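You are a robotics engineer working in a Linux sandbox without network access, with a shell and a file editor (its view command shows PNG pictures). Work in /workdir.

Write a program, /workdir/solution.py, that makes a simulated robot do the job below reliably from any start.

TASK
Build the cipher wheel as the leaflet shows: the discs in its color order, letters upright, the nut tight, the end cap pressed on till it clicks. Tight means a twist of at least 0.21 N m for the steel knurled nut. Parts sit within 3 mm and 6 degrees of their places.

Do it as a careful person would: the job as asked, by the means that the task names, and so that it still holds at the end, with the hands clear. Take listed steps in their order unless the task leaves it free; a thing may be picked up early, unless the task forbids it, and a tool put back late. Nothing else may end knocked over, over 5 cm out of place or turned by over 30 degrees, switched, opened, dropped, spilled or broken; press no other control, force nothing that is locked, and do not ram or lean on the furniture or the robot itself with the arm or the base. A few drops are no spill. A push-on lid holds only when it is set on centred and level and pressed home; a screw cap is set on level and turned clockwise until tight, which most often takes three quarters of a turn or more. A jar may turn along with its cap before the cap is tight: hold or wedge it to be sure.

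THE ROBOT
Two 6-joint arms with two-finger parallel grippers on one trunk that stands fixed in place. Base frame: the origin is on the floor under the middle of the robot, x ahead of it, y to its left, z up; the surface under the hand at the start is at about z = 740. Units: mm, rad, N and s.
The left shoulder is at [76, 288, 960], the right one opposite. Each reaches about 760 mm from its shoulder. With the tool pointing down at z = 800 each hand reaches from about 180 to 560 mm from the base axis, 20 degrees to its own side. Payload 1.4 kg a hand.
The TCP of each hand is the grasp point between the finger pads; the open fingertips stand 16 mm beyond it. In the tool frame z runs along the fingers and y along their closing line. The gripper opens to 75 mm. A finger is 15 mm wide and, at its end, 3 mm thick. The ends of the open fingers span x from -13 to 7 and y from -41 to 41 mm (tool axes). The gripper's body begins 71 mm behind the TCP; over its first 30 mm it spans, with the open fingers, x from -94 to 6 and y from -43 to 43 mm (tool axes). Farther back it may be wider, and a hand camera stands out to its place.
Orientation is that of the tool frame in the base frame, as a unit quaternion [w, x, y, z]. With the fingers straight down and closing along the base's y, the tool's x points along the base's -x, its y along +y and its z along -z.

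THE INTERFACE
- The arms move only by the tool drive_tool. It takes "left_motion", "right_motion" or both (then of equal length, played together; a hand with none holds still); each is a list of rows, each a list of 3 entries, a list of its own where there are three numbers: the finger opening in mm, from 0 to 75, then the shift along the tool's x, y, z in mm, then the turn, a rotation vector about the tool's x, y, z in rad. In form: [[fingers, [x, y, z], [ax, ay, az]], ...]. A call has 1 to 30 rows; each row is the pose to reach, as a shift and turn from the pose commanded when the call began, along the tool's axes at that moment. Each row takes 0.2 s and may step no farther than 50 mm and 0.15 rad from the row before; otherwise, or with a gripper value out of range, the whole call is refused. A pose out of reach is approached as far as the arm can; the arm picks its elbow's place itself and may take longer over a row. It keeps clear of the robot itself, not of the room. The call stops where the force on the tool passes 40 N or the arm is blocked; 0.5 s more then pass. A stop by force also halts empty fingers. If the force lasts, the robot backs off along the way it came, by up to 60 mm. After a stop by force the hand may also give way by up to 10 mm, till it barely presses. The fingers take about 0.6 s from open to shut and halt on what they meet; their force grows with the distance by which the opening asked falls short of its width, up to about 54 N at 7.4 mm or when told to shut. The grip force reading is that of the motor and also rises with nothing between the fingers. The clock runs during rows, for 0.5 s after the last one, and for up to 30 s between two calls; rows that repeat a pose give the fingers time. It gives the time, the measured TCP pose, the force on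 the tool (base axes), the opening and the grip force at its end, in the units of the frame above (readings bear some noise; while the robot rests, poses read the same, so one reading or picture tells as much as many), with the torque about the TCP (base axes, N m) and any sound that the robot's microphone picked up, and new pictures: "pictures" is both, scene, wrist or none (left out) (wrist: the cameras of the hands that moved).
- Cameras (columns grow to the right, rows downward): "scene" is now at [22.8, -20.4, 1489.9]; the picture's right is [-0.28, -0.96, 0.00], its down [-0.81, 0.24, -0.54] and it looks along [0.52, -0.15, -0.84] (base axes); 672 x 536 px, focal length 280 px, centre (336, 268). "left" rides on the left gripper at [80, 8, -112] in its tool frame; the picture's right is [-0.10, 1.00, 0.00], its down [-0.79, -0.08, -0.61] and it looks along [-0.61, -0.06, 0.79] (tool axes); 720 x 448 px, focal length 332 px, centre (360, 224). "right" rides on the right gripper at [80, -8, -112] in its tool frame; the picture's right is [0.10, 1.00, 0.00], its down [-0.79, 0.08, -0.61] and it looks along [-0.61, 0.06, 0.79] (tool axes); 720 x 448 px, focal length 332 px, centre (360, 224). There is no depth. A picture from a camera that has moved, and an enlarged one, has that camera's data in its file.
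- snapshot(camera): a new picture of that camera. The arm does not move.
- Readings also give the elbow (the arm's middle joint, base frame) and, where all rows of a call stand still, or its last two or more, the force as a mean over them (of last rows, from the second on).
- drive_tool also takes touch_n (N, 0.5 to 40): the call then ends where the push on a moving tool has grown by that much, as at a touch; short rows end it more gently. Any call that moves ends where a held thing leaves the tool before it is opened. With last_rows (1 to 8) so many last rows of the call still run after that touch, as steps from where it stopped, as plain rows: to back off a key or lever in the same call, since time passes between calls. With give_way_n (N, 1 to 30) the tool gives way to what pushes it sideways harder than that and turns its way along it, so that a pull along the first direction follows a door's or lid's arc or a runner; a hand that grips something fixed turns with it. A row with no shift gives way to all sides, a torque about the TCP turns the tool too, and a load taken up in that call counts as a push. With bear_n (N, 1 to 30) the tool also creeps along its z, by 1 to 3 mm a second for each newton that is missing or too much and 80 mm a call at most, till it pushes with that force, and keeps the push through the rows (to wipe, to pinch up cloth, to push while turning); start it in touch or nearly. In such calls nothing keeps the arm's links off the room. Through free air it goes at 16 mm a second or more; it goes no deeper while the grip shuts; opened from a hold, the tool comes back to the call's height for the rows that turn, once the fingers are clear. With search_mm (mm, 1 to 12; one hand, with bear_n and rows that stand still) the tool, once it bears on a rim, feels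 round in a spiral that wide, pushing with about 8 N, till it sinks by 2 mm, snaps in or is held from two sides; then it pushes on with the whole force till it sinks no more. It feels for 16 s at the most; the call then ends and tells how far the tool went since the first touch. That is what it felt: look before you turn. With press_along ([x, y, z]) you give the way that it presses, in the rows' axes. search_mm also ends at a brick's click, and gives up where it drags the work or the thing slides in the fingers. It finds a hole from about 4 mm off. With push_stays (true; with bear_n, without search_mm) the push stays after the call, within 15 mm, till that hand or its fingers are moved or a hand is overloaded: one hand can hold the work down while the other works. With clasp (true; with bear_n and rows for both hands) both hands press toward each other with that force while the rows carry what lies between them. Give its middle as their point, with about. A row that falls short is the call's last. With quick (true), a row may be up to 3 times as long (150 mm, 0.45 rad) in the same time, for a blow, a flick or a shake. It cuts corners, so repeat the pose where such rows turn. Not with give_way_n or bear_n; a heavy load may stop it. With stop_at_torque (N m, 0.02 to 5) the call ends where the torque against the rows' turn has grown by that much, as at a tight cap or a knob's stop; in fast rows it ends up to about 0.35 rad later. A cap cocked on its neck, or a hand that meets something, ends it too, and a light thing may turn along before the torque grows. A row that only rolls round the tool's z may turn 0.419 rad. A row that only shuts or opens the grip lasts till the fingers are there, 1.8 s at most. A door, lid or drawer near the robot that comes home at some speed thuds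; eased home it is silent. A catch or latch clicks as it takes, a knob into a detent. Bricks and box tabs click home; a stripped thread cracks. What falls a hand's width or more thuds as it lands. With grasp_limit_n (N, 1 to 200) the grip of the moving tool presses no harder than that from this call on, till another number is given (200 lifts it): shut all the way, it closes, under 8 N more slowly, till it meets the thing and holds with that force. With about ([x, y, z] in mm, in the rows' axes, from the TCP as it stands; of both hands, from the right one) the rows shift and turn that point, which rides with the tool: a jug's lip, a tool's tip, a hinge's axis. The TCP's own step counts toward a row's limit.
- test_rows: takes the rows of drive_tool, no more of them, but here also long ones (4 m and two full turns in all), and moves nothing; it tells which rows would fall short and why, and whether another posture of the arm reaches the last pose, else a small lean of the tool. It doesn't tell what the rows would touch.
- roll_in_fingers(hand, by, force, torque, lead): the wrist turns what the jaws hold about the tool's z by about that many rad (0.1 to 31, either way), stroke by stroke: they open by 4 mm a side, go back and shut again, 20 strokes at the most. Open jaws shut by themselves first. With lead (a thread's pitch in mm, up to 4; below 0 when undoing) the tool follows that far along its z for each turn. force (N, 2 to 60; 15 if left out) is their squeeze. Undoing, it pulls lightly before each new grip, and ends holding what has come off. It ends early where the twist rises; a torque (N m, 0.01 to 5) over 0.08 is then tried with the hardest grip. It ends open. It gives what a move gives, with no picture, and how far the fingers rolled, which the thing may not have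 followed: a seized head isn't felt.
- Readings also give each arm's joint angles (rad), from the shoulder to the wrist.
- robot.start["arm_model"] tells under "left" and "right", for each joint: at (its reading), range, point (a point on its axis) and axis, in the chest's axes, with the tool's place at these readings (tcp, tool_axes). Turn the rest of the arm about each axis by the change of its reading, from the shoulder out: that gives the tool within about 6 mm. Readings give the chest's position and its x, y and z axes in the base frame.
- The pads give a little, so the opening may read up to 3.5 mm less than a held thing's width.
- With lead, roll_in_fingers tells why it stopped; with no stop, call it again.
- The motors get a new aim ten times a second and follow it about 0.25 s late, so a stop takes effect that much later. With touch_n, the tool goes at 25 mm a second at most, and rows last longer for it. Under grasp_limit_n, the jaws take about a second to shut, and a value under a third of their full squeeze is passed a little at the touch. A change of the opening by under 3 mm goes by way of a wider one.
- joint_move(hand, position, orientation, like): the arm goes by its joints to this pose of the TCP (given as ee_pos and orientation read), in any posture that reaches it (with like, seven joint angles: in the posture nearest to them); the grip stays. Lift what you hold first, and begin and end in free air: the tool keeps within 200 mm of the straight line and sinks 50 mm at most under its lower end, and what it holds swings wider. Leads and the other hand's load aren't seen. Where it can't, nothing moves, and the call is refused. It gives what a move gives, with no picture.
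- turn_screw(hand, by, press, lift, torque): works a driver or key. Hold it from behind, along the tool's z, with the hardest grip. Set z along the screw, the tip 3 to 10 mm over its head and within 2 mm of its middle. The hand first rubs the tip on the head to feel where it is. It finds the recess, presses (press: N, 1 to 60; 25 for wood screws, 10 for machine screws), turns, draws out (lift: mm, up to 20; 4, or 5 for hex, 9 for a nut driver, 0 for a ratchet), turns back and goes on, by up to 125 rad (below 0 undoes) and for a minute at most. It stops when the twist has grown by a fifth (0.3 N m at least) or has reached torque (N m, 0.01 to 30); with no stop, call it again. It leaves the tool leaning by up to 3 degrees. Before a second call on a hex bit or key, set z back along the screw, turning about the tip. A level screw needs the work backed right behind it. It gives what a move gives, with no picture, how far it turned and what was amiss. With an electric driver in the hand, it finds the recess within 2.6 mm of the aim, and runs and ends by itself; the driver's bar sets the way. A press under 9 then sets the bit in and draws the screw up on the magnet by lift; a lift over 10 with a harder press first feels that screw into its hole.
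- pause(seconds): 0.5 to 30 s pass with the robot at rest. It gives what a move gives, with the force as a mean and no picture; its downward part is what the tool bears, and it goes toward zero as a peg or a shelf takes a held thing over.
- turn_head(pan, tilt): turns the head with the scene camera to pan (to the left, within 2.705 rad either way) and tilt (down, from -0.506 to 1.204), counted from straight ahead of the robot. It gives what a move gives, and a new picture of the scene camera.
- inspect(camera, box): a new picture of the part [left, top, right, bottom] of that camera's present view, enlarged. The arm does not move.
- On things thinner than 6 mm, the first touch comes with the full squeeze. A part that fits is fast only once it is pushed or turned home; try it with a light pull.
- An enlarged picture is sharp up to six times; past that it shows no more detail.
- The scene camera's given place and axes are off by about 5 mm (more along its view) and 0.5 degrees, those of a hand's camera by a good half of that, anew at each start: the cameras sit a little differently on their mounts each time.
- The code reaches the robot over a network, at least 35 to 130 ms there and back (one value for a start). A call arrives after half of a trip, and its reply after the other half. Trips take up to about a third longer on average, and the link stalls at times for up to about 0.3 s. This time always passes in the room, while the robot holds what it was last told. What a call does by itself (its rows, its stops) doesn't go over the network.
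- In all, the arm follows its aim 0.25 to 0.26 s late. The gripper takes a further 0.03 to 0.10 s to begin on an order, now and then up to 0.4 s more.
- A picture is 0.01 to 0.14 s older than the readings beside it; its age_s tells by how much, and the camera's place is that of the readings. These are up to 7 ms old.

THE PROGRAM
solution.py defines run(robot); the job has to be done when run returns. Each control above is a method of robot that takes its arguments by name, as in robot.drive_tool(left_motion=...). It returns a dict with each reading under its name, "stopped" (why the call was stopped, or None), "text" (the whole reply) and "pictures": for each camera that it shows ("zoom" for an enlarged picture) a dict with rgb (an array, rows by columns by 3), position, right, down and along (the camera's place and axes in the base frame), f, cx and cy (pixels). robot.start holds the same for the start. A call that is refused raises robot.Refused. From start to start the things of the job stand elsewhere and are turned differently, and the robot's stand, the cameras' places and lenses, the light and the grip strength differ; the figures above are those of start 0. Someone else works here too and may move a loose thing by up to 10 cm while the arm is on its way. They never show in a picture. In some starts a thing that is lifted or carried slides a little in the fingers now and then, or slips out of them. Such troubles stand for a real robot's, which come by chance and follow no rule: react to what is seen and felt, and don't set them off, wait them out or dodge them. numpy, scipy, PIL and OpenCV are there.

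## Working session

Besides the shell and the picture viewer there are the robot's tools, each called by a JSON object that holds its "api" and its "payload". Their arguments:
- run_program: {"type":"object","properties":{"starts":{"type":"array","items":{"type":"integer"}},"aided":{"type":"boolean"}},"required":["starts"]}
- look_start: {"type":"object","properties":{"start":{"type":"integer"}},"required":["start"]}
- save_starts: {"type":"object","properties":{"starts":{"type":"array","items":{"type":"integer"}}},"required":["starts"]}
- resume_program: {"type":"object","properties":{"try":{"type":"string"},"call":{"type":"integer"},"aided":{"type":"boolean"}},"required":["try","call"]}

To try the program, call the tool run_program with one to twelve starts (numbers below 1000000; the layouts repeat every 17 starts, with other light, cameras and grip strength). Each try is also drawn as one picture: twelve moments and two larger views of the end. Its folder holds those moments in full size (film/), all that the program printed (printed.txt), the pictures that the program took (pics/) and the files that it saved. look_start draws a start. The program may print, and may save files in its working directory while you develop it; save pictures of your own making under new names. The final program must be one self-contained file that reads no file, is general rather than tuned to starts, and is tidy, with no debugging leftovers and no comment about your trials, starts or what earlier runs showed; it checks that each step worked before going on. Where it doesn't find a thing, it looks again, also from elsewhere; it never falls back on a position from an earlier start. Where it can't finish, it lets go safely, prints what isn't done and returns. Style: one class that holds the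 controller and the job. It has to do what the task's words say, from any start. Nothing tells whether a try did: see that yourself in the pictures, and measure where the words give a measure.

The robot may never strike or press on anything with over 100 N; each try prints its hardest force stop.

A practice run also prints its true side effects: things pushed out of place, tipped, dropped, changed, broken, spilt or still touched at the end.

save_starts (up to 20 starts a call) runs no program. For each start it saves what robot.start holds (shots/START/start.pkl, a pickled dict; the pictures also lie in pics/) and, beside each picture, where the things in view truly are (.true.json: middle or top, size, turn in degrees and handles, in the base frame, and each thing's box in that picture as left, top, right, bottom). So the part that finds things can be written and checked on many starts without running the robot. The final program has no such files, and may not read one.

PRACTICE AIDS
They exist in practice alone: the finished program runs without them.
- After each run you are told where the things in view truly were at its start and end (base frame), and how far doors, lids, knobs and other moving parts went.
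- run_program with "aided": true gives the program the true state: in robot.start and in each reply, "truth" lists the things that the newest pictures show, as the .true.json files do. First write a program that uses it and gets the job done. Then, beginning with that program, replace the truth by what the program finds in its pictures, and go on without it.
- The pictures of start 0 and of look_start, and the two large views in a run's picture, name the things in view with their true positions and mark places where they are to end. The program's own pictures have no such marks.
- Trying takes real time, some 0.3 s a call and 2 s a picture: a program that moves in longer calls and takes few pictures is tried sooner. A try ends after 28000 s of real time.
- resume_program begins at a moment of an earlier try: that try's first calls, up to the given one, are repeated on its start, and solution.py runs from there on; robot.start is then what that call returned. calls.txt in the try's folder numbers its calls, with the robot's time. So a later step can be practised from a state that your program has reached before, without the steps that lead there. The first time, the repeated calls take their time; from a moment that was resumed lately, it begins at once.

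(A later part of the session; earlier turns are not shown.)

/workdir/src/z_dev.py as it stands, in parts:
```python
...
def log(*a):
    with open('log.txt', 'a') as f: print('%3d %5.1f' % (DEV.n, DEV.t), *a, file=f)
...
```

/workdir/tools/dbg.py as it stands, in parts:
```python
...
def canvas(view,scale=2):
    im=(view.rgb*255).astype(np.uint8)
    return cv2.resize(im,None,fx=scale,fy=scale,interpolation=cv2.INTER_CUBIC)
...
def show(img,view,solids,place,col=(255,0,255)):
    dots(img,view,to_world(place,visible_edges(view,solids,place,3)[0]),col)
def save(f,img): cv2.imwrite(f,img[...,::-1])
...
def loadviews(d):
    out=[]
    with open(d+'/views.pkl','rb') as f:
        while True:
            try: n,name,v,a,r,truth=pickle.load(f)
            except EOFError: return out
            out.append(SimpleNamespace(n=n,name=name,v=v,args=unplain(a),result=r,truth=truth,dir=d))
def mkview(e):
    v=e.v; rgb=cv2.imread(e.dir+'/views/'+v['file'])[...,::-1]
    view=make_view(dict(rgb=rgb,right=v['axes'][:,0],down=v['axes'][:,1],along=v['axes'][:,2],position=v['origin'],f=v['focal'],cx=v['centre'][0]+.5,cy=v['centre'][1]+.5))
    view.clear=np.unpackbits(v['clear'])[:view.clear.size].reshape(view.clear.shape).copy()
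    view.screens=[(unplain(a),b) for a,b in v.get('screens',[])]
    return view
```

```bash
cd /workdir && cat src/b_vision.py src/c_find.py
```

```text
# ---------------------------------------------------------------- geometry

def turned(vector):
    return Rotation.from_rotvec(vector).as_matrix()


def unit(vectors):
    return vectors / np.maximum(np.linalg.norm(vectors, axis=-1, keepdims=True), 1e-9)


def wrapped(angle, period=2 * math.pi):
    return (angle + period / 2) % period - period / 2


def grid(*axes):
    return np.stack(np.meshgrid(*axes, indexing="ij"), -1).reshape(-1, len(axes)).astype(float)


def spread(half, step):
    return np.arange(-(half // step), half // step + 1) * float(step)


def frame(origin, yaw=0.0, axes=None):
    return SimpleNamespace(origin=np.array(origin, float), axes=turned(yaw * UP) if axes is None else axes)


def to_world(place, points):
    return place.origin + np.asarray(points, float) @ place.axes.T


def to_local(place, points):
    return (np.asarray(points, float) - place.origin) @ place.axes


def yaw_of(place):
    return math.atan2(place.axes[1, 0], place.axes[0, 0])


def moved(solids, height, x=0.0):
    return [s._replace(low=s.low + height, high=s.high + height, x=s.x + x) for s in solids]


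def box_distance(*excess):
    """Signed distance from a box, given how far the points lie outside it along each axis."""
    outside = np.sqrt(sum(np.maximum(e, 0) ** 2 for e in excess))
    return outside + np.minimum(np.maximum.reduce(excess), 0)


def solid_distance(solid, points):
    x, y, z = points[..., 0] - solid.x, points[..., 1], points[..., 2]
    height = np.maximum(solid.low - z, z - solid.high)
    if len(solid.size) == 2:
        return box_distance(abs(x) - solid.size[0], abs(y) - solid.size[1], height)
    bevel = np.where(z > (solid.low + solid.high) / 2, solid.bevel[1], solid.bevel[0])
    return box_distance(np.hypot(x, y) - solid.size[0] + bevel, height + bevel) - bevel


def circle(x, z, radius, angles=np.linspace(0, 2 * math.pi, 49)):
    return np.stack(np.broadcast_arrays(x + radius * np.cos(angles), radius * np.sin(angles), z), -1)


def outline(solid, z):
    if len(solid.size) == 1:
        return [circle(solid.x, z, solid.size[0])]
    a, b = solid.size
    corners = np.array([[a, b, z], [-a, b, z], [-a, -b, z], [a, -b, z], [a, b, z]]) + [solid.x, 0, 0]
    return [corners[i:i + 2] for i in range(4)]


def along(lines, spacing):
    """Evenly spaced points on the lines, and the lines' directions there."""
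    points, tangents = [], []
    for line in lines:
        run = np.r_[0, np.cumsum(np.linalg.norm(np.diff(line, axis=0), axis=1))]
        count = max(2, round(run[-1] / spacing))
        at = (np.arange(count) + 0.5) * run[-1] / count
        before, after = (np.stack([np.interp(at + d, run, c) for c in line.T], -1) for d in (-0.2, 0.2))
        points.append((before + after) / 2)
        tangents.append(unit(after - before))
    return np.vstack(points), np.vstack(tangents)


def edge_lines(solid, eye):
    """The lines on which a solid shows edges to the eye; with no eye, those of its top face."""
    holes = [circle(solid.x + x, solid.high, radius) for x, radius in solid.holes]
    if eye is None:
        return outline(solid, solid.high - solid.bevel[1]) + holes
    if len(solid.size) == 2:
        top, bottom = outline(solid, solid.high), outline(solid, solid.low)
        return top + bottom + holes + [np.array([a[0], b[0]]) for a, b in zip(top, bottom)]
    radius, (lower, upper) = solid.size[0], solid.bevel
    towards, distance = math.atan2(eye[1], eye[0] - solid.x), math.hypot(eye[1], eye[0] - solid.x)
    half = math.acos(min(radius / max(distance, 1e-3), 0.99))
    near, far = towards + np.linspace(-half, half, 25), towards + np.linspace(half, 2 * math.pi - half, 25)
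    lines = [circle(solid.x, np.array([solid.low + lower, solid.high - upper]), radius, a) for a in near[[0, -1]]]
    for angles, z, bevel in ((near, solid.low + lower, lower), (far, solid.high - upper, upper)):
        slope = np.arctan2(radius - distance * np.cos(angles - towards), eye[2] - z)
        lines.append(circle(solid.x, z + bevel * np.sin(slope), radius - bevel + bevel * np.cos(slope), angles))
    if upper < radius / 2:
        lines.append(circle(solid.x, solid.high - upper, radius, near))
    return lines + holes


def unhidden(points, eye, solids):
    rays = np.float32(points[:, None] + unit(eye - points)[:, None] * np.r_[1:12:1.5, 12:150:4][:, None])
    return np.all([solid_distance(solid, rays).min(1) > -0.25 for solid in solids], axis=0)


def face_points(solid):
    """Points of a solid that show its colour."""
    if len(solid.size) == 2:
        return grid(np.linspace(-0.85, 0.85, 6) * solid.size[0] + solid.x,
                    np.array([-0.6, 0.6]) * solid.size[1], [solid.high])
    if solid.holes:
        return circle(solid.x, solid.high, 0.62 * solid.size[0], np.arange(10) * math.pi / 5)
    return grid([solid.x], [0], np.linspace(0.7 * solid.low + 0.3 * solid.high, solid.high - 3, 6))


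def surface_points(solids, spacing=7.0):
    points = []
    for solid in solids:
        ring = along(outline(solid, 0), min(spacing, solid.size[0]))[0]
        points += [ring + z * UP for z in np.arange(solid.high, solid.low, -spacing)]
        points.append((ring + [solid.x, 0, 0])[::2] / 2 + solid.high * UP)
    return np.vstack(points)


# ---------------------------------------------------------------- pictures

def make_view(picture):
    """A picture with its camera, its colours and the direction of its edges.

    clear marks the pixels that can be used; screens lists (solids, place) of things that may hide others.
    """
    left, _, right = np.linalg.svd(np.array([picture["right"], picture["down"], picture["along"]], float).T)
    rgb = np.asarray(picture["rgb"], np.float32) / 255
    lab = cv2.GaussianBlur(cv2.cvtColor(rgb, cv2.COLOR_RGB2Lab), (0, 0), 0.7)
    gx, gy = cv2.Sobel(lab, cv2.CV_32F, 1, 0) / 8, cv2.Sobel(lab, cv2.CV_32F, 0, 1) / 8
    xx, yy, xy = (gx * gx).sum(2), (gy * gy).sum(2), (gx * gy).sum(2)
    contrast = np.sqrt(xx + yy) + 1e-3
    grain = np.dstack([xx - yy, 2 * xy]) / (contrast * (contrast + 2.5))[..., None]
    return SimpleNamespace(
        origin=np.array(picture["position"], float), axes=left @ right, focal=picture["f"],
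        centre=np.array([picture["cx"], picture["cy"]]) - 0.5, rgb=rgb, lab=lab, contrast=contrast,
        hsv=cv2.cvtColor(cv2.GaussianBlur(rgb, (0, 0), 1.0), cv2.COLOR_RGB2HSV), grain=grain,
        clear=np.pad(np.ones(np.subtract(contrast.shape, 4), np.uint8), 2), screens=[])


def project(view, points, shifts=None):
    """The pixels of the points; with shifts, one row of them for each shift."""
    local = to_local(view, points)
    if shifts is not None:
        local = (shifts @ view.axes).astype(np.float32)[:, None] + local.astype(np.float32)
    return view.centre.astype(local.dtype) + local[..., :2] * (view.focal / np.maximum(local[..., 2:], 1.0))


def on_level(view, pixels, z):
    rays = np.c_[(np.asarray(pixels, float) - view.centre) / view.focal, np.ones(len(pixels))] @ view.axes.T
    return view.origin + rays * (z - view.origin[2]) / np.minimum(rays[:, 2:], -0.05)


def pixels_at(image, pixels):
    """The image's values at the nearest pixels, and zero outside it."""
    shape, count = pixels.shape[:-1], pixels.size // 2
    rows = np.resize(pixels.astype(np.float32, copy=False), (count // 1024 + 1, 1024, 2))
    values = cv2.remap(image, rows, None, cv2.INTER_NEAREST)
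    return values.reshape(-1, *image.shape[2:])[:count].reshape(shape + image.shape[2:])


def paint_hull(image, view, points, value, margin=0):
    hull = cv2.convexHull(np.clip(project(view, points), -5000, 5000).astype(np.int32))
    cv2.fillConvexPoly(image, hull, value)
    if margin:
        cv2.polylines(image, [hull], True, value, 2 * margin)


def colour_match(hsv, colour):
    hue, tolerance, least, most, darkest, brightest = COLOURS[colour]
    excess = np.maximum.reduce([
        (abs(wrapped(hsv[..., 0] - hue, 360)) - tolerance) / 5,
        (least - hsv[..., 1]) / 0.1, (hsv[..., 1] - most) / 0.1,
        (darkest - hsv[..., 2]) / 0.05, (hsv[..., 2] - brightest) / 0.1])
    return np.clip(1 - excess, 0, 1)


def edge_match(view, grain, points, tangents, shifts=np.zeros((1, 3))):
    """For each shift, how well the points lie on edges that run along their tangents, from -1 to 1."""
    pixels = project(view, points, shifts)
    du, dv = np.moveaxis(project(view, points + tangents, shifts) - pixels, -1, 0)
    found = pixels_at(grain, pixels)
    return ((found[..., 0] * (dv * dv - du * du) - found[..., 1] * 2 * du * dv) / (du * du + dv * dv + 1e-9)).mean(1)


def in_sight(view, points):
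    seen = pixels_at(view.clear, project(view, points)) > 0
    for solids, place in view.screens:
        seen &= unhidden(to_local(place, points), to_local(place, view.origin), solids)
    return seen


def visible_edges(view, solids, place, pixel_spacing):
    """Points and tangents of the edges in view, and the share of them that lies in the clear picture."""
    eye = to_local(place, view.origin)
    spacing = pixel_spacing * np.linalg.norm(eye - solids[0].high * UP) / view.focal
    points, tangents = along([line for solid in solids for line in edge_lines(solid, eye)], spacing)
    facing = unhidden(points, eye, solids)
    keep = facing & in_sight(view, to_world(place, points))
    return points[keep], tangents[keep], keep.sum() / max(facing.sum(), 1)


def shown_colour(view, solid, place):
    points = to_world(place, face_points(solid))
    seen = in_sight(view, points)
    return colour_match(pixels_at(view.hsv, project(view, points[seen])), solid.colour).mean() if seen.any() else 0.0


def scan(view, solids, origins, yaws, count, apart, axes=np.eye(3), blur=2.0, top_only=False, least_colour=0.0):
    """The places, among all origins and yaws, at which the solids match the picture best."""
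    grain = cv2.GaussianBlur(view.grain, (0, 0), blur) * view.clear[..., None]
    shade = (colour_match(view.hsv, solids[0].colour) * view.clear).astype(np.float32)
    scores = np.zeros((len(yaws), len(origins)))
    for score, yaw in zip(scores, yaws):
        place = frame(origins.mean(0), axes=axes @ turned(yaw * UP))
        if top_only:
            points, tangents = along(edge_lines(solids[0], None), sum(solids[0].size) / 6)
        else:
            points, tangents, _ = visible_edges(view, solids, place, 4)
            keep = slice(None, None, len(points) // 160 + 1)
            points, tangents = points[keep], tangents[keep]
        if not len(points):
            continue
        colour = pixels_at(shade, project(view, face_points(solids[0]) @ place.axes.T, origins)).mean(1)
        likely = colour >= least_colour
        if likely.any():
            score[likely] = 0.3 * colour[likely] + edge_match(
                view, grain, points @ place.axes.T, tangents @ place.axes.T, origins[likely])
    places, best = [], scores.max(0)
    while len(places) < count and best.max() > 0:
        k = best.argmax()
        places.append(frame(origins[k], axes=axes @ turned(yaws[scores[:, k].argmax()] * UP)))
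        best[np.linalg.norm(origins - origins[k], axis=1) < apart] = 0
    return places


def nearest_edges(view, pixels, normals, width):
    """The offset along each normal to the likeliest edge, and how far that edge can be trusted."""
    steps = np.arange(-math.ceil(2.5 * width) - 2, math.ceil(2.5 * width) + 2.1, 0.5)
    at = (pixels[:, None] + normals[:, None] * steps[:, None]).astype(np.float32)
    values = cv2.remap(view.lab, at[..., 0], at[..., 1], cv2.INTER_LINEAR, borderMode=cv2.BORDER_REPLICATE)
    slope, steps = np.linalg.norm(values[:, 4:] - values[:, :-4], axis=2), steps[2:-2]
    before, here, after = slope[:, :-2], slope[:, 1:-1], slope[:, 2:]
    trust = here ** 2 / (here ** 2 + 36) * (here >= before) * (here > after) * pixels_at(view.clear, at[:, 3:-3])
    best = np.argmax(trust * here ** 0.3 * np.exp(-(steps[1:-1] / (2 * width)) ** 2), axis=1)
    before, here, after, trust = (a[np.arange(len(best)), best] for a in (before, here, after, trust))
    return steps[1:-1][best] + 0.25 * (before - after) / np.minimum(before - 2 * here + after, -1e-6), trust


def fit_edges(view, edges, guess, doubt, start, widths, pivot=None, doubt_axes=np.eye(3)):
    """Moves a model from start until its edges lie on the picture's.

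    doubt holds how far the guess may be off: three shifts, and three turns about the pivot, along
    doubt_axes. The result carries its share of matched edges as quality.
    """
    doubt = np.array(doubt, float)
    pivot = np.zeros(3) if pivot is None else to_local(guess, pivot)
    place = frame(start.origin, axes=start.axes)
    place.quality = 0.0
    for width in widths if len(edges[0]) >= 8 else ():
        points, tangents, centre = to_world(place, edges[0]), edges[1] @ place.axes.T, to_world(place, pivot)
        pixels, depth = project(view, points), to_local(view, points)[:, 2:]
        normals = unit(project(view, points + 0.1 * tangents) - pixels)[:, ::-1] * [1, -1]
        offsets, trust = nearest_edges(view, pixels, normals, width)
        pull = np.c_[normals * view.focal, -(normals * (pixels - view.centre)).sum(1)] / depth @ view.axes.T
        jacobian = np.c_[pull @ doubt_axes, np.cross(points - centre, pull) @ doubt_axes] * doubt
        so_far = np.r_[(centre - to_world(guess, pivot)) @ doubt_axes,
                       Rotation.from_matrix(place.axes @ guess.axes.T).as_rotvec() @ doubt_axes] / doubt
        step = np.zeros(6)
        for scale in (1.5, 1, 0.7, 0.5, 0.5, 0.5):
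            weights = trust / (1 + ((offsets - jacobian @ step) / (scale * width)) ** 2) ** 2 / width ** 2
            information = jacobian.T @ (jacobian * weights[:, None]) + np.eye(6)
            step = np.linalg.solve(information, jacobian.T @ (weights * offsets) - so_far)
        place.axes = turned(doubt_axes @ (step * doubt)[3:]) @ place.axes
        place.origin = centre + doubt_axes @ (step * doubt)[:3] - place.axes @ pivot
        place.quality = float(np.mean(trust * (abs(offsets - jacobian @ step) < 1)))
    return place


def fit_solids(view, solids, guess, doubt, start, **options):
    """Fits the solids coarsely, then finely. The result carries one figure for edges and colours as match."""
    place = start
    for widths in ((3, 2, 1.4), (1.4, 1, 1)):
        points, tangents, share = visible_edges(view, solids, place, 3)
        place = fit_edges(view, (points, tangents), guess, doubt, place, widths, **options)
    place.match = 0.0
    if place.quality:
        edges = edge_match(view, view.grain, to_world(place, points), tangents @ place.axes.T)[0]
        colours = np.mean([shown_colour(view, solid, place) for solid in solids if solid.colour])
        place.match = edges * (0.4 + 0.6 * colours) * min(1, 0.3 + 1.2 * share)
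    return place


# ---------------------------------------------------------------- finding things

def table_mask(view):
    """Pixels of bare table: wide, smooth regions in the table's main colour, glare and shade included."""
    middle = pixels_at(view.hsv, project(view, grid(np.arange(380, 640, 8), spread(320, 8), [TABLE])))
    hue, saturation = np.median(middle[:, :2], axis=0)
    wood = (abs(wrapped(view.hsv[..., 0] - hue, 360)) < 11) & (view.hsv[..., 1] > 0.5 * saturation)
    regions, count = ndimage.label(view.contrast < 1.6 + 0.035 * view.lab[..., 0])
    index = np.arange(count + 1)
    good = (np.bincount(regions.ravel()) > 1200) & (ndimage.mean(wood, regions, index) > 0.6) & (index > 0)
    table = ndimage.binary_dilation(good[regions], iterations=3, mask=wood | good[regions])
    return ndimage.binary_closing(table, iterations=2).astype(np.uint8)


def table_outline(view, table):
    """The table's convex outline, as rows (a, b, c) with a x + b y + c <= 0 inside."""
    rim = np.argwhere(table > ndimage.binary_erosion(table))[:, ::-1]
    return ConvexHull(on_level(view, rim, TABLE)[:, :2]).equations


def depth_inside(outline_rows, points):
    return -(points[:, :2] @ outline_rows[:, :2].T + outline_rows[:, 2]).max(1)


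def clutter_points(view, table, outline_rows):
    """Points on the highest things that could stand where the picture shows no bare table."""
    xs, ys, heights = np.arange(180, 800, 10), spread(700, 10), np.arange(0, 290, 12)
    ground = grid(xs, ys, [TABLE])
    covered = pixels_at(1 - table, project(view, heights[:, None] * UP, ground))
    levels = (np.cumprod(covered, axis=1).sum(1) * (depth_inside(outline_rows, ground) > 4)).reshape(len(xs), len(ys))
    filled = levels[..., None] > np.arange(len(heights))
    i, j, k = np.nonzero(filled & ~ndimage.binary_erosion(filled))
    return np.c_[xs[i], ys[j], TABLE + heights[k]].astype(float)


def paint_solids(image, view, solids, place, value, margin):
    for solid in solids:
        paint_hull(image, view, to_world(place, np.vstack(outline(solid, solid.low) + outline(solid, solid.high))),
                   value, margin)


def is_angular(solids):
    return len(solids[0].size) == 2


def search_table(view, solids, origins, count=4):
    """Candidates for a thing that stands on the table at one of the origins."""
    main = solids[0]
    shade = (colour_match(view.hsv, main.colour) * view.clear).astype(np.float32)
    probe = circle(0, main.high, 0.75 * main.size[-1], np.arange(8) * math.pi / 4)
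    origins = origins[pixels_at(shade, project(view, probe, origins)).mean(1) > 0.4]
    if not len(origins):
        return []
    yaws, turn = (np.arange(0, 180, 6) * DEGREE, 0.1) if is_angular(solids) else ([0.0], 1e-4)
    places = scan(view, solids, origins, yaws, count, max(main.size[-1], 12), top_only=True, least_colour=0.4)
    return [fit_solids(view, solids, place, [4, 4, 1, 1e-4, 1e-4, turn], place) for place in places]


def locate(view, solids, guess, reach, rise, lean):
    """The best fit of a standing thing within reach of its guessed place, and within rise of that height."""
    yaws, turn = (spread(8, 4) * DEGREE, 0.1) if is_angular(solids) else ([0.0], 1e-4)
    origins = guess.origin + grid(spread(reach, 2.5), spread(reach, 2.5), spread(rise, 4))
    starts = [guess] + scan(view, solids, origins, yaws, 2 if reach < 10 else 3, 5, guess.axes)
    doubt = [reach, reach, rise, lean, lean, turn]
    fits = [fit_solids(view, solids, guess, doubt, start) for start in starts]
    return max(fits, key=lambda place: place.match / (1 + 3 * abs(wrapped(yaw_of(place) - yaw_of(guess)))))


def showing(view, solids, place):
    """How well the picture shows the edges of the solids at that place."""
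    points, tangents, _ = visible_edges(view, solids, place, 2)
    if len(points) < 8:
        return 0.0
    grain = cv2.GaussianBlur(view.grain, (0, 0), 0.8)
    return edge_match(view, grain, to_world(place, points), tangents @ place.axes.T)[0]


def foot_solids(discs=(), posts=(), bridge=False, nut=None, cap=False):
    """The foot with what has been set on it; nut is the height of the nut's underside."""
    solids, top = [PLATE], PLATE_TOP + DISC_HEIGHT * len(discs)
    if discs:
        solids.append(DISC._replace(low=PLATE_TOP, high=top, colour=discs[-1]))
    for x in posts:
        solids += moved([POST[0], POST[2]], POST_SEAT, x)
    if bridge:
        solids += moved([BRIDGE], BRIDGE_SEAT)
        top = solids[-1].high
    if nut is not None:
        solids += moved([NUT._replace(colour=None)], nut)
        top = solids[-1].high
    if top < THREAD_TOP:
        solids.append(Solid(top, THREAD_TOP, (4,), None))
    solids.append(Solid(max(top, THREAD_TOP), AXLE_TOP, (2.9,), None, bevel=(0.0, 2.6)))
    return solids + (moved([CAP._replace(colour=None)], CAP_SEAT) if cap else [])


def holder_solids(slots):
    return [HOLDER] + [s for x in slots for s in moved([POST[0], POST[2]], HOLDER.high - TENON, x)]


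def hide_hand(view, tool, half_gap, front_only=False):
    """Marks the pixels that the hand covers; with front_only, those in front of what it holds."""
    pieces = [[(6, 0, 16), (6, 2.5, 16), (6, 8, -14), (6, 0, -14)],
              [(6, 0, -14), (6, 8, -14), (6, 24, -47), (6, 24, -66), (6, 0, -66)]]
    if not front_only:
        pieces[0] += [(-8, 0, 16), (-28, 0, -14)]
        pieces[1] += [(-28, 0, -14), (-70, 0, -66)]
    for sign in (-1, 1):
        for piece in pieces:
            paint_hull(view.clear, view, to_world(tool, np.add(piece, [0, half_gap, 0]) * [1, sign, 1]), 0, 2)
    paint_hull(view.clear, view, to_world(tool, grid([-94, 8], [-60, 60], [-62, -100])), 0)


def fit_fingertips(view, tool, half_gap):
    """Where the picture shows the tool to be, judged by the outline of its fingertips."""
    tip = np.array([(6, 5.6, 0), (6, 2.8, 15.5), (6, 0.3, 15.5), (-8, 0.3, 15.5), (-25, 0.3, -10)]) + [0, half_gap, 0]
    edges = along([tip[i:i + 2] * [1, sign, 1] for i in range(4) for sign in (-1, 1)], 0.8)
    origins = to_world(tool, grid(*[spread(8, 1)] * 3))
    grain = cv2.GaussianBlur(view.grain, (0, 0), 1)
    best = edge_match(view, grain, edges[0] @ tool.axes.T, edges[1] @ tool.axes.T, origins).argmax()
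    start = frame(origins[best], axes=tool.axes)
    return fit_edges(view, edges, tool, [3, 3, 3, 0.004, 0.004, 0.004], start, (2, 1.4, 1, 1))


def fit_held(view, tool, solids, guess, doubt):
    """Where the held part is: within doubt of the guess, unless it has plainly slid in the fingers."""
    options = {"pivot": to_world(tool, PAD), "doubt_axes": tool.axes}
    kept = fit_solids(view, solids, guess, doubt * np.array([1, 0.6, 0.7, 0.008, 0.015, 0.015]), guess, **options)
    origins = guess.origin + grid(spread(10, 1.5), [0], spread(12, 1.5)) @ tool.axes.T
    fits = [fit_solids(view, solids, guess, [5, 0.6, 5, 0.01, 0.1, 0.015], start, **options)
            for start in [guess] + scan(view, solids, origins, [0.0], 2, 5, guess.axes, blur=1.5)]
    slid = max(fits, key=lambda place: place.match)
    kept.slid, slid.slid = False, True
    return slid if slid.match > 1.1 * kept.match + 0.08 else kept
```

```bash
cd /workdir && cat tools/dbg.py; cat tools/held.py; cat src/d_plan.py
```

```text
import sys,pickle,glob,json,time,numpy as np,cv2,math
np.set_printoptions(precision=2,suppress=True,linewidth=170)
for f in sorted(glob.glob('/workdir/src/[a-y]_*.py')): exec(compile(open(f).read(),f,'exec'))
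def load(d):
    out=[]
    with open(d+'/log.pkl','rb') as f:
        while True:
            try: out.append(pickle.load(f))
            except EOFError: return out
def canvas(view,scale=2):
    im=(view.rgb*255).astype(np.uint8)
    return cv2.resize(im,None,fx=scale,fy=scale,interpolation=cv2.INTER_CUBIC)
def dots(img,view,P,col=(255,0,255),r=12):
    scale=img.shape[0]/view.rgb.shape[0]
    for u in (project(view,P)+.5)*scale-.5:
        if abs(u).max()<1e4: cv2.circle(img,(int(u[0]*16),int(u[1]*16)),r,col,-1,cv2.LINE_AA,4)
def show(img,view,solids,place,col=(255,0,255)):
    dots(img,view,to_world(place,visible_edges(view,solids,place,3)[0]),col)
def save(f,img): cv2.imwrite(f,img[...,::-1])
def qm(q): return Rotation.from_quat([q[1],q[2],q[3],q[0]]).as_matrix()
def unplain(x):
    if isinstance(x,tuple) and len(x)==2 and x[0]=='Solid': return Solid(*x[1])
    if isinstance(x,list): return [unplain(v) for v in x]
    return x
def loadviews(d):
    out=[]
    with open(d+'/views.pkl','rb') as f:
        while True:
            try: n,name,v,a,r,truth=pickle.load(f)
            except EOFError: return out
            out.append(SimpleNamespace(n=n,name=name,v=v,args=unplain(a),result=r,truth=truth,dir=d))
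def mkview(e):
    v=e.v; rgb=cv2.imread(e.dir+'/views/'+v['file'])[...,::-1]
    view=make_view(dict(rgb=rgb,right=v['axes'][:,0],down=v['axes'][:,1],along=v['axes'][:,2],position=v['origin'],f=v['focal'],cx=v['centre'][0]+.5,cy=v['centre'][1]+.5))
    view.clear=np.unpackbits(v['clear'])[:view.clear.size].reshape(view.clear.shape).copy()
    view.screens=[(unplain(a),b) for a,b in v.get('screens',[])]
    return view
exec(open('/workdir/tools/dbg.py').read())
# held.py run n n n ...
ns=list(map(int,sys.argv[2:]))
es=[e for e in loadviews('runs/'+sys.argv[1]) if e.name=='fit_held' and e.n in ns]
ims=[];S=3
for e in es:
    view=mkview(e); tool,solids,guess,_=e.args
    im=canvas(view,S); raw=im.copy()
    show(im,view,solids,e.result)
    c=project(view,to_world(guess,[0,0,solids[0].high*.6]))*S
    x0=int(c[0]-200); y0=max(0,int(c[1]-260))
    ims.append(np.vstack([raw[y0:y0+520,x0:x0+400],im[y0:y0+520,x0:x0+400]]))
save('view/p1.png',np.hstack(ims))


# ---------------------------------------------------------------- planning

def axes_of(poses):
    return Rotation.from_euler("ZXY", poses[..., [3, 5, 4]] * [1, 1, -1]).as_matrix() * [-1, 1, -1]


def raised(poses, height):
    return poses + np.r_[0, 0, height, 0, 0, 0]


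def shortfall(values, wanted):
    return np.maximum(1 - values / wanted, 0) ** 2


def shoulder_of(arm):
    return np.array([60, 300 * arm.side, 960]) + arm.shift


def radius_of(arm, points):
    return np.linalg.norm((points - shoulder_of(arm))[..., :2], axis=-1)


def bearing_of(arm, point):
    x, y, _ = point - shoulder_of(arm)
    return math.atan2(y, x)


def pose_of(arm, tool):
    yaw, side, tilt = Rotation.from_matrix(tool.axes * [-1, 1, -1]).as_euler("ZXY") * [1, 1, -1]
    bearing = bearing_of(arm, tool.origin)
    return np.r_[tool.origin, bearing + wrapped(yaw - bearing), tilt, side]


def reach_margin(arm, poses):
    """How far the poses are from the joints' limits and from the robot's body; below zero they are out of reach."""
    upper, fore, crank = 264.0, math.hypot(245, 60), math.atan2(60, 245)
    axes = arm.lean.T @ axes_of(poses)
    x, _, z = np.moveaxis(axes, -1, 0)
    wrist = poses[:, :3] - shoulder_of(arm) - 166.3 * z - 44 * x
    radius, outward = np.hypot(wrist[:, 0], wrist[:, 1]), unit(wrist * [1, 1, 0])
    pitch = np.arctan2(-z[:, 2], (z * outward).sum(1))
    out, up = radius - 20 - 74 * np.cos(pitch), wrist[:, 2] + 74 * np.sin(pitch)
    span = np.hypot(out, up)
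    shoulder = np.arctan2(out, up) - np.arccos(np.clip((upper ** 2 + span ** 2 - fore ** 2) / (2 * upper * span), -1, 1))
    elbow = math.pi + crank - np.arccos(np.clip((upper ** 2 + fore ** 2 - span ** 2) / (2 * upper * fore), -1, 1))
    under = -outward * np.sin(pitch)[:, None] - UP * np.cos(pitch)[:, None]
    roll = np.arctan2((np.cross(under, x) * z).sum(1), (under * x).sum(1))
    angles = np.minimum.reduce([1.536 - abs(pitch + math.pi / 2 - shoulder - elbow), 2.059 - abs(roll), 3.054 - elbow])
    hand = poses[:, None, :3] + HAND @ np.swapaxes(axes, 1, 2)
    stand = (hand - arm.shift - [STAND_FRONT, 0, STAND_TOP])[..., [0, 2]].max(2).min(1)
    column = np.maximum(((hand - shoulder_of(arm)) * outward[:, None]).sum(2) - 55, hand[..., 2] - 1030).min(1)
    near = np.minimum(radius_of(arm, poses[:, :3]) - 150, poses[:, 0] - arm.shift[0] - 135)
    return np.minimum.reduce([505 - span, 200 * angles, near, stand, column])


def clearance(poses, obstacles, opening, held=(), grip=None):
    """For each pose, the least distance from the obstacle points to the hand and to the solids that it holds."""
    lowest = poses[:, 2].min() - 50 - (np.linalg.norm(grip.origin) + 20 if held else 0)
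    near = (obstacles > np.r_[poses[:, :2].min(0) - 230, lowest]).all(1)
    near &= (obstacles[:, :2] < poses[:, :2].max(0) + 230).all(1)
    if not near.any():
        return np.full(len(poses), 99.0)
    local = np.float32(obstacles[near] - poses[:, None, :3]) @ np.float32(axes_of(poses))
    x, y, z = local[..., 0], abs(local[..., 1]), local[..., 2]
    finger_front = np.minimum(0.67 * z - 18.5, 1.5 * z + 13)
    finger_side = opening / 2 + np.maximum(6.2 - 0.2 * z, 2.5 - 0.46 * z)
    distances = [
        box_distance(np.maximum(0.8 * (finger_front - x), x - 7), np.maximum(opening / 2 - y, y - finger_side),
                     abs(z + 25) - 41),
        box_distance(abs(x + 43) - 51, y - 45, abs(z + 163) - 97),
        box_distance(abs(x - 59) - 53, y - 32, abs(z + 122) - 28)]
    if held:
        local = np.float32(to_local(grip, local))
        distances += [solid_distance(solid, local) for solid in held]
    return np.minimum.reduce(distances).min(1)


def holding_poses(point, yaws, tilts, pad=PAD):
    """Tool poses, by tilt and yaw, with the pads on the upright through the point and the fingertips level with it."""
    angles = grid(tilts, yaws)
    poses = np.c_[np.zeros((len(angles), 3)), angles[:, ::-1], np.zeros(len(angles))]
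    axes = axes_of(poses)
    poses[:, :3] = point - axes @ pad * [1, 1, 0] - (axes[:, 2] @ FINGERTIPS.T).min(1)[:, None] * UP
    return poses


def holding_costs(arm, poses, rise, opening, obstacles):
    """What speaks against coming down by rise to each pose: the arm's limits, the tilt and things close by."""
    margin = np.minimum(reach_margin(arm, poses), reach_margin(arm, raised(poses, rise)))
    roll = wrapped(poses[:, 3] - bearing_of(arm, poses[:, :3].mean(0)))
    costs = 3 * shortfall(margin, 25) + (poses[:, 4] / np.where(poses[:, 4] < 0, 0.12, 0.35)) ** 2 + 0.3 * roll ** 2
    possible = margin > 3
    if possible.any():
        room = [clearance(raised(poses[possible], height), obstacles, opening) for height in (0, rise / 2, rise)]
        costs[possible] += 10 * shortfall(np.min(room, axis=0), 12)
    return np.where(possible, costs, np.inf)


def stride(steps):
    """The length of steps between poses, with turns counted as the time that they take."""
    return np.maximum(np.linalg.norm(steps[..., :3], axis=-1), 320 * np.linalg.norm(steps[..., 3:], axis=-1))


def plan_route(arm, start, goal, obstacles, random):
    """Two poses on the way from start to goal that keep the way short, within reach and clear of things."""
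    held = arm.held.solids if arm.held else ()

    def cost_of(vias):
        corners = np.array([start, *vias, goal])
        run = np.r_[0, np.cumsum(stride(np.diff(corners, axis=0)))]
        at = np.linspace(0, run[-1], int(run[-1] / 16) + 2)
        poses = np.stack([np.interp(at, run, column) for column in corners.T], -1)
        room = clearance(poses, obstacles, arm.held.width if held else arm.opening, held, arm.grip)
        trouble = 30 * shortfall(room, 28) + 100 * shortfall(reach_margin(arm, poses), 5)
        return run[-1] * (1 + trouble.mean()), trouble.max()

    line = np.array([start + share * (goal - start) for share in (0.3, 0.7)])
    top, bottom = max(start[2], goal[2]), min(start[2], goal[2])
    arc = line.copy()
    for pose, share in zip(arc, (0.3, 0.7)):
        radius, bearing = ((1 - share) * of(arm, start[:3]) + share * of(arm, goal[:3]) for of in (radius_of, bearing_of))
        pose[:2] = shoulder_of(arm)[:2] + radius * np.array([math.cos(bearing), math.sin(bearing)])
    options = [line, arc] + [np.array([raised(pose, top + extra - pose[2]) for pose in ends])
                             for ends in (line, arc, (start, goal)) for extra in (0, 30, 70, 120)]
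    (cost, trouble), vias = min(((cost_of(option), option) for option in options), key=lambda pair: pair[0])
    for _ in range(150):
        if trouble < 0.5:
            break
        trial = vias + random.normal(size=(2, 6)) * [50, 50, 30, 0.15, 0, 0] * random.random((2, 1)) ** 2
        trial[:, 2] = np.maximum(trial[:, 2], bottom)
        trial_cost, trial_trouble = cost_of(trial)
        if trial_cost < cost:
            cost, trouble, vias = trial_cost, trial_trouble, trial
    return vias


def eased(corners, speed):
    """Poses one row apart through the corners, slow at both ends and at sharp bends."""
    poses, steps = [], np.diff(corners, axis=0)
    bends = (unit(steps[:-1, :3]) * unit(steps[1:, :3])).sum(1) < 0.85
    for corner, step, slow_in, slow_out in zip(corners, steps, np.r_[True, bends], np.r_[bends, True]):
        for count in range(1, 100):
            pace = np.ones(count)
            pace[0], pace[-1] = (0.5 if slow_in else 1), (0.4 if slow_out else 1)
            if pace.sum() * speed >= stride(step):
                break
        poses += [corner + share * step for share in np.cumsum(pace) / pace.sum()]
    return np.array(poses)
```

```bash
cd /workdir && cat > tools/loc.py <<'EOF'
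exec(open('/workdir/tools/dbg.py').read())
# loc.py run n n ...  : whole pictures with locate results drawn
ns=list(map(int,sys.argv[2:]))
ev=loadviews('runs/'+sys.argv[1])
ims=[]
for n in ns:
    es=[e for e in ev if e.n==n and e.name in('locate','fit_held')]
    if not es: continue
    view=mkview(es[-1]); im=canvas(view,1)
    for e in es:
        v=mkview(e)
        if e.name=='locate': show(im,v,e.args[0],e.result)
        else: show(im,v,e.args[1],e.result,(0,255,255))
    cv2.putText(im,str(n),(5,20),0,.7,(255,255,0),2)
    ims.append(im)
if len(ims)%2: ims.append(ims[0]*0)
save('view/p1.png',np.vstack([np.hstack(ims[i:i+2]) for i in range(0,len(ims),2)]))
EOF
python3 tools/loc.py 018_start40 30 31 33 36; grep -n 'lean.*shift' runs/018_start40/log.txt; sed -e 's/  */ /g' runs/018_start40/log.txt | awk '$1>=14 && $1<=24' | grep -v search_table | cut -c1-200
```

```text
36:  8  23.5     lean [ 1.7 -2.8 -0.6] shift [ 4.  -6.8  6. ]
42: 10  33.5     lean [-0.4  0.3 -2.5] shift [ 4.3 -2.8 -1.4]
 14 40.9 site [450. 10. 740.] from [523. -6.4 740. ] []
 14 40.9 plan right cost 3.6 tilt 25 take yaw 38
 15 52.6 drive r 18 [464. -34.8 940.9] gap 50.0 F [0.3, 0.1, -0.5] M [-0.04, 0.06, 0.02] 
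 16 54.1 drive r 4 [511.5 -9.9 862.6] gap 50.0 F [-3.1, -1.5, -0.4] M [-0.02, -0.05, -0.04] 
 16 54.1 locate green m 0.66 q 0.80 d [ 3.7 -0.8 -0.3] yaw -0.3 lean [-0.4 0.3] 0.4s
 16 54.1 - grasp right foot
 17 55.5 drive r 1 [518.7 -6.7 863.5] gap 50.0 F [2.1, 1.1, 0.1] M [-0.02, 0.02, -0.01] 
 18 57.1 drive r 5 {'touch_n': 4} [517.2 -8.2 844. ] gap 50.0 F [0.7, 0.9, -0.3] M [-0.03, -0.02, -0.03] 
 18 57.1 locate green m 0.64 q 0.79 d [-0.1 -0.4 0.9] yaw -0.2 lean [-0.1 0. ] 0.3s
 19 58.9 drive r 2 [517.5 -7.2 843.5] gap 7.9 F [-2.1, 0.0, -0.2] M [-0.24, -0.28, -0.01] 
 20 60.5 drive r 5 [508.3 -14.4 872. ] gap 7.9 F [-1.3, -0.4, -12.6] M [0.06, -0.02, 0.0] 
 20 60.5 - put_down right
 20 60.5 put yaw (38, 1.5)
 21 63.4 drive r 4 [436.5 6.8 869.8] gap 7.9 F [3.3, 2.9, -11.5] M [-0.07, 0.03, -0.01] 
 22 65.5 drive r 9 {'touch_n': 10} [436.7 6.5 844.5] gap 7.9 F [1.0, 1.2, -1.7] M [-0.25, 0.15, 0.0] TOUCH row 8 
 22 65.5 - release right
 23 66.9 drive r 1 [436.5 6.5 844.2] gap 23.6 F [-0.5, 0.5, 0.2] M [-0.01, 0.0, -0.02] 
 24 68.5 drive r 5 [438.7 8.3 907.8] gap 23.6 F [1.3, 1.0, -0.4] M [0.01, 0.0, -0.02] 
 24 68.5 locate green m 0.61 q 0.82 d [2. 2.3 1. ] yaw 0.3 lean [ 0.3 -0. ] 0.4s
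 24 68.5 == add blue disc
 24 68.5 plan right cost 4.0 tilt 0 take yaw 60
```

View /workdir/view/p1.png

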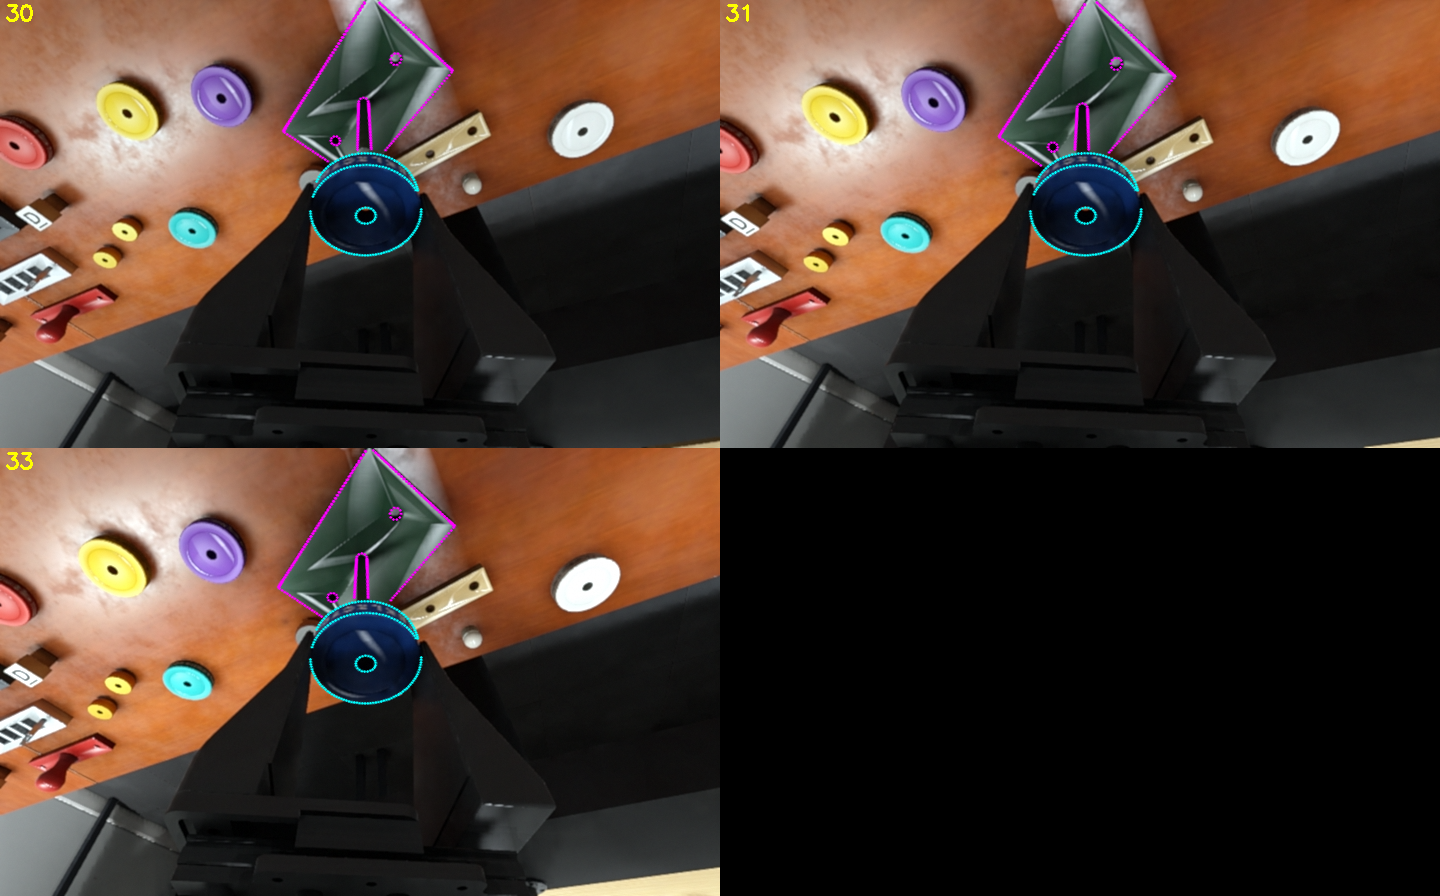

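```bash
cd /workdir && cat > tools/over.py <<'EOF'
import sys,re
# per part: sequence of (lean, ERR) during line_up
for run in sys.argv[1:]:
    print('#',run); cur=None; lean=''; out=[]
    for l in open('/workdir/runs/%s/log.txt'%run):
        l=re.sub(r' +',' ',l).replace('[ ','[').replace(' ]',']')
        m=re.search(r'== add (.*)',l)
        if m:
            if out: print(' '.join(out))
            out=[m.group(1)[:7].ljust(7)]
        m=re.search(r'plan (\w)\w+ cost \S+ tilt (\S+)',l)
        if m and out: out.append(m.group(1)+m.group(2))
        m=re.search(r'locate green.*lean (\[.*\])',l)
        if m: lean=m.group(1)
        m=re.search(r'ERR \[(\S+) (\S+)',l)
        if m and out: out.append('(%s %s)'%m.groups())
        if 'lower_in' in l and out: out.append('v')
        if '!!' in l and out: out.append('!!')
    print(' '.join(out)[:900])
EOF
python3 tools/over.py 018_start{52,37,38,42,44} | cut -c1-230
```

```text
# 018_start52
blue di l15 (0.9 0.1) (0.9 0.2) v
yellow  l5 (1.7 -0.9) (1. -0.4) v
red dis l-5 (0.9 -0.6) (1.1 -0.8) (1.1 -0.8) (1.1 -0.8) v
white d l5 (-0.2 0.6) (1. 0.1) (1.4 -0.7) v
purple  l5 (-0.6 0.3) (-1. 0.5) v
orange  l0 !!
orange  l0 (1.1 -0.3) (1.3 -0.4) (1.1 -0.8) v
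teal di l5 (5. -4.1) (5. -4.4) v (4.1 -3.2) (4.6 -4.4) (4.3 -3.9) (5. -3.4) v (4.6 -3.7) (5.5 -3.5) v
first p l15 (0.4 -0.8) (-0. -0.1) v
second  l0 (0.7 -1.8) (0.7 -1.2) (0.5 -1.7) v
bridge  !!
bridge  !!
bridge  !!
bridge  !!
# 018_start37
blue di l25 (-1. 0.2) (-0.3 -0.2) (1. -1.1) (-0.2 -0.6) (-1. -0.2) v
yellow  l5 (-0.6 -0.2) (-1.2 -0.8) v
red dis l20 (-1.2 0.1) (-0.8 0.2) v
white d r15 l5 l5 (-1.2 -0.3) (-1.1 0.) (-0.5 0.2) v
purple  l5 (-0.5 0.) (-0.1 -0.5) v
orange  l20 (-0.4 -0.1) (-1.3 0.1) (-0.3 -0.7) v
teal di l5 (-0.6 -0.6) (-1.3 -0.5) (-1.2 -0.) (-1.4 -0.1) (-1.5 0.1) v
first p l15 (1.8 -0.9) (1.5 -1.4) (1.5 -1.6) (1.3 -1.2) (1.8 -0.9) v
second  l15 (1.5 -0.6) (1.6 -1.3) v
bridge  l5 (-0.1 -0.2) (-0.3 -0.2) v
nut     l10 (1.2 -1.1) (1.5 -1.2) v
end cap l5 (0.5 -1.2) (0.9 -1.1) (0.7 -0.7) v
# 018_start38
blue di l-5 (4.1 -1.2) (4.6 -1.8) v (5.2 -1.7) (5.3 -2.2) (5.2 -3.3) (4.6 -2.8) v (4.6 -2.9) (4. -2.2) (4.1 -2.4) v
yellow  l5 (0. -0.) (-0.7 -0.2) v
red dis l5 (-0.3 0.7) (-0. 0.3) (-0.3 0.2) v
white d l10 (-0.6 0.3) (-0.6 0.9) (-1.5 0.6) v
purple  l0 (-0.8 0.2) (-0.6 0.4) v
orange  l5 (0.1 -2.1) (0.4 -1.5) v
teal di l-5 !!
teal di l-5 !!
teal di l-5 (1.4 -2.6) (1.8 -3.1) (1.5 -2.9) v
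first p l25 (0.9 0.4) (1. 0.8) v
second  l20 (2.1 -0.4) (2. -0.3) v
bridge  l5 (0.6 -0.3) (0.4 -0.2) v
nut     l0 (1.2 -1.) (0.8 -0.9) v
end cap l0 (1.7 -1.9) (1.7 -1.6) v
# 018_start42
blue di r20 (0.9 -0.3) (-1.3 -1.5) (-1.1 -0.9) (-1.7 -1.) v
yellow  l15 (0.1 -0.6) (-0.1 0.1) (0. 0.3) (-0.8 -0.1) v
red dis r5 (-0.8 -1.2) (-0.8 -1.) (-0.4 -0.6) v
white d r5 (-1. -1.5) (-0.7 -0.7) (-0.8 -1.) v
purple  l25 l35 l35 l35 l35 l35 l35 l30 r10 (-1.6 -0.4) (-1.1 -0.5) v
orange  r10 (-0.3 -0.1) (-0.7 -0.5) v
teal di r15 (0.2 -0.1) (-0.4 0.2) (-0.8 0.3) v
first p r25 (0.7 -2.5) (1.2 -1.3) (1.7 -2.3) v
second  r25 (0.7 -0.1) (0.3 -0.8) (-0.3 -0.4) (0.3 -0.) (0.5 -0.8) (-0. 0.) v (0.7 -0.6) (0.6 -0.2) v
bridge  r5 !!
bridge  r0 (-0.3 0.1) (0.2 0.7) (-0. 0.2) (-0.3 0.7) v
nut     l15 !!
nut     l15 (-0. -0.3) (-0.2 -1.2) (0.4 -0.5) v
end cap l15 (1.3 -0.5) (1.2 -0.4) v
# 018_start44
blue di l10 (0.7 -0.) (1.2 -0.6) (1.2 -0.6) v
yellow  l10 (-0.5 0.3) (-0.2 0.) (0.3 0.3) (0.1 0.7) (0.1 0.5) v
red dis l10 (1.2 0.) (1.1 -0.4) (1. -0.2) v
white d r0 (-1.3 1.4) (-0.4 1.1) v
purple  l15 (0.5 0.8) (-0.2 0.2) v
orange  r15 (0. 0.6) (0.4 0.6) v
teal di l10 (-0.5 1.2) (0. 0.6) (-0.1 0.4) (-0.7 1.2) v
first p r15 (-0.4 1.4) (0.1 1.3) (-0.3 1.9) (-0.8 1.7) (-0.2 1.2) (-0.2 1.3) v
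second  r15 (0.5 0.8) (0.8 1.1) (0.5 0.8) v
bridge  r25 (0.8 1.5) (0.7 1.8) (0.8 1.3) (0.1 1.4) v
nut     l20 (0.8 0.4) (0.1 0.3) (0.1 0.6) v
end cap l10 (2. -1.5) (1.8 -1.7) (1.6 -0.9) (1.6 -1.5) (1.8 -1.6) v
```

```bash
cd /workdir && python3 - <<'EOF'
exec(open('/workdir/tools/dbg.py').read())
ev=loadviews('runs/018_start40')
ims=[]
for n in (31,):
    e=[e for e in ev if e.n==n and e.name=='locate'][0]
    v=mkview(e); im=canvas(v,4); raw=im.copy(); show(im,v,e.args[0],e.result)
    ims+= [raw[0:720,1080:1880],im[0:720,1080:1880]]
save('view/p1.png',np.hstack(ims))
EOF
```

```text
(no output)
```

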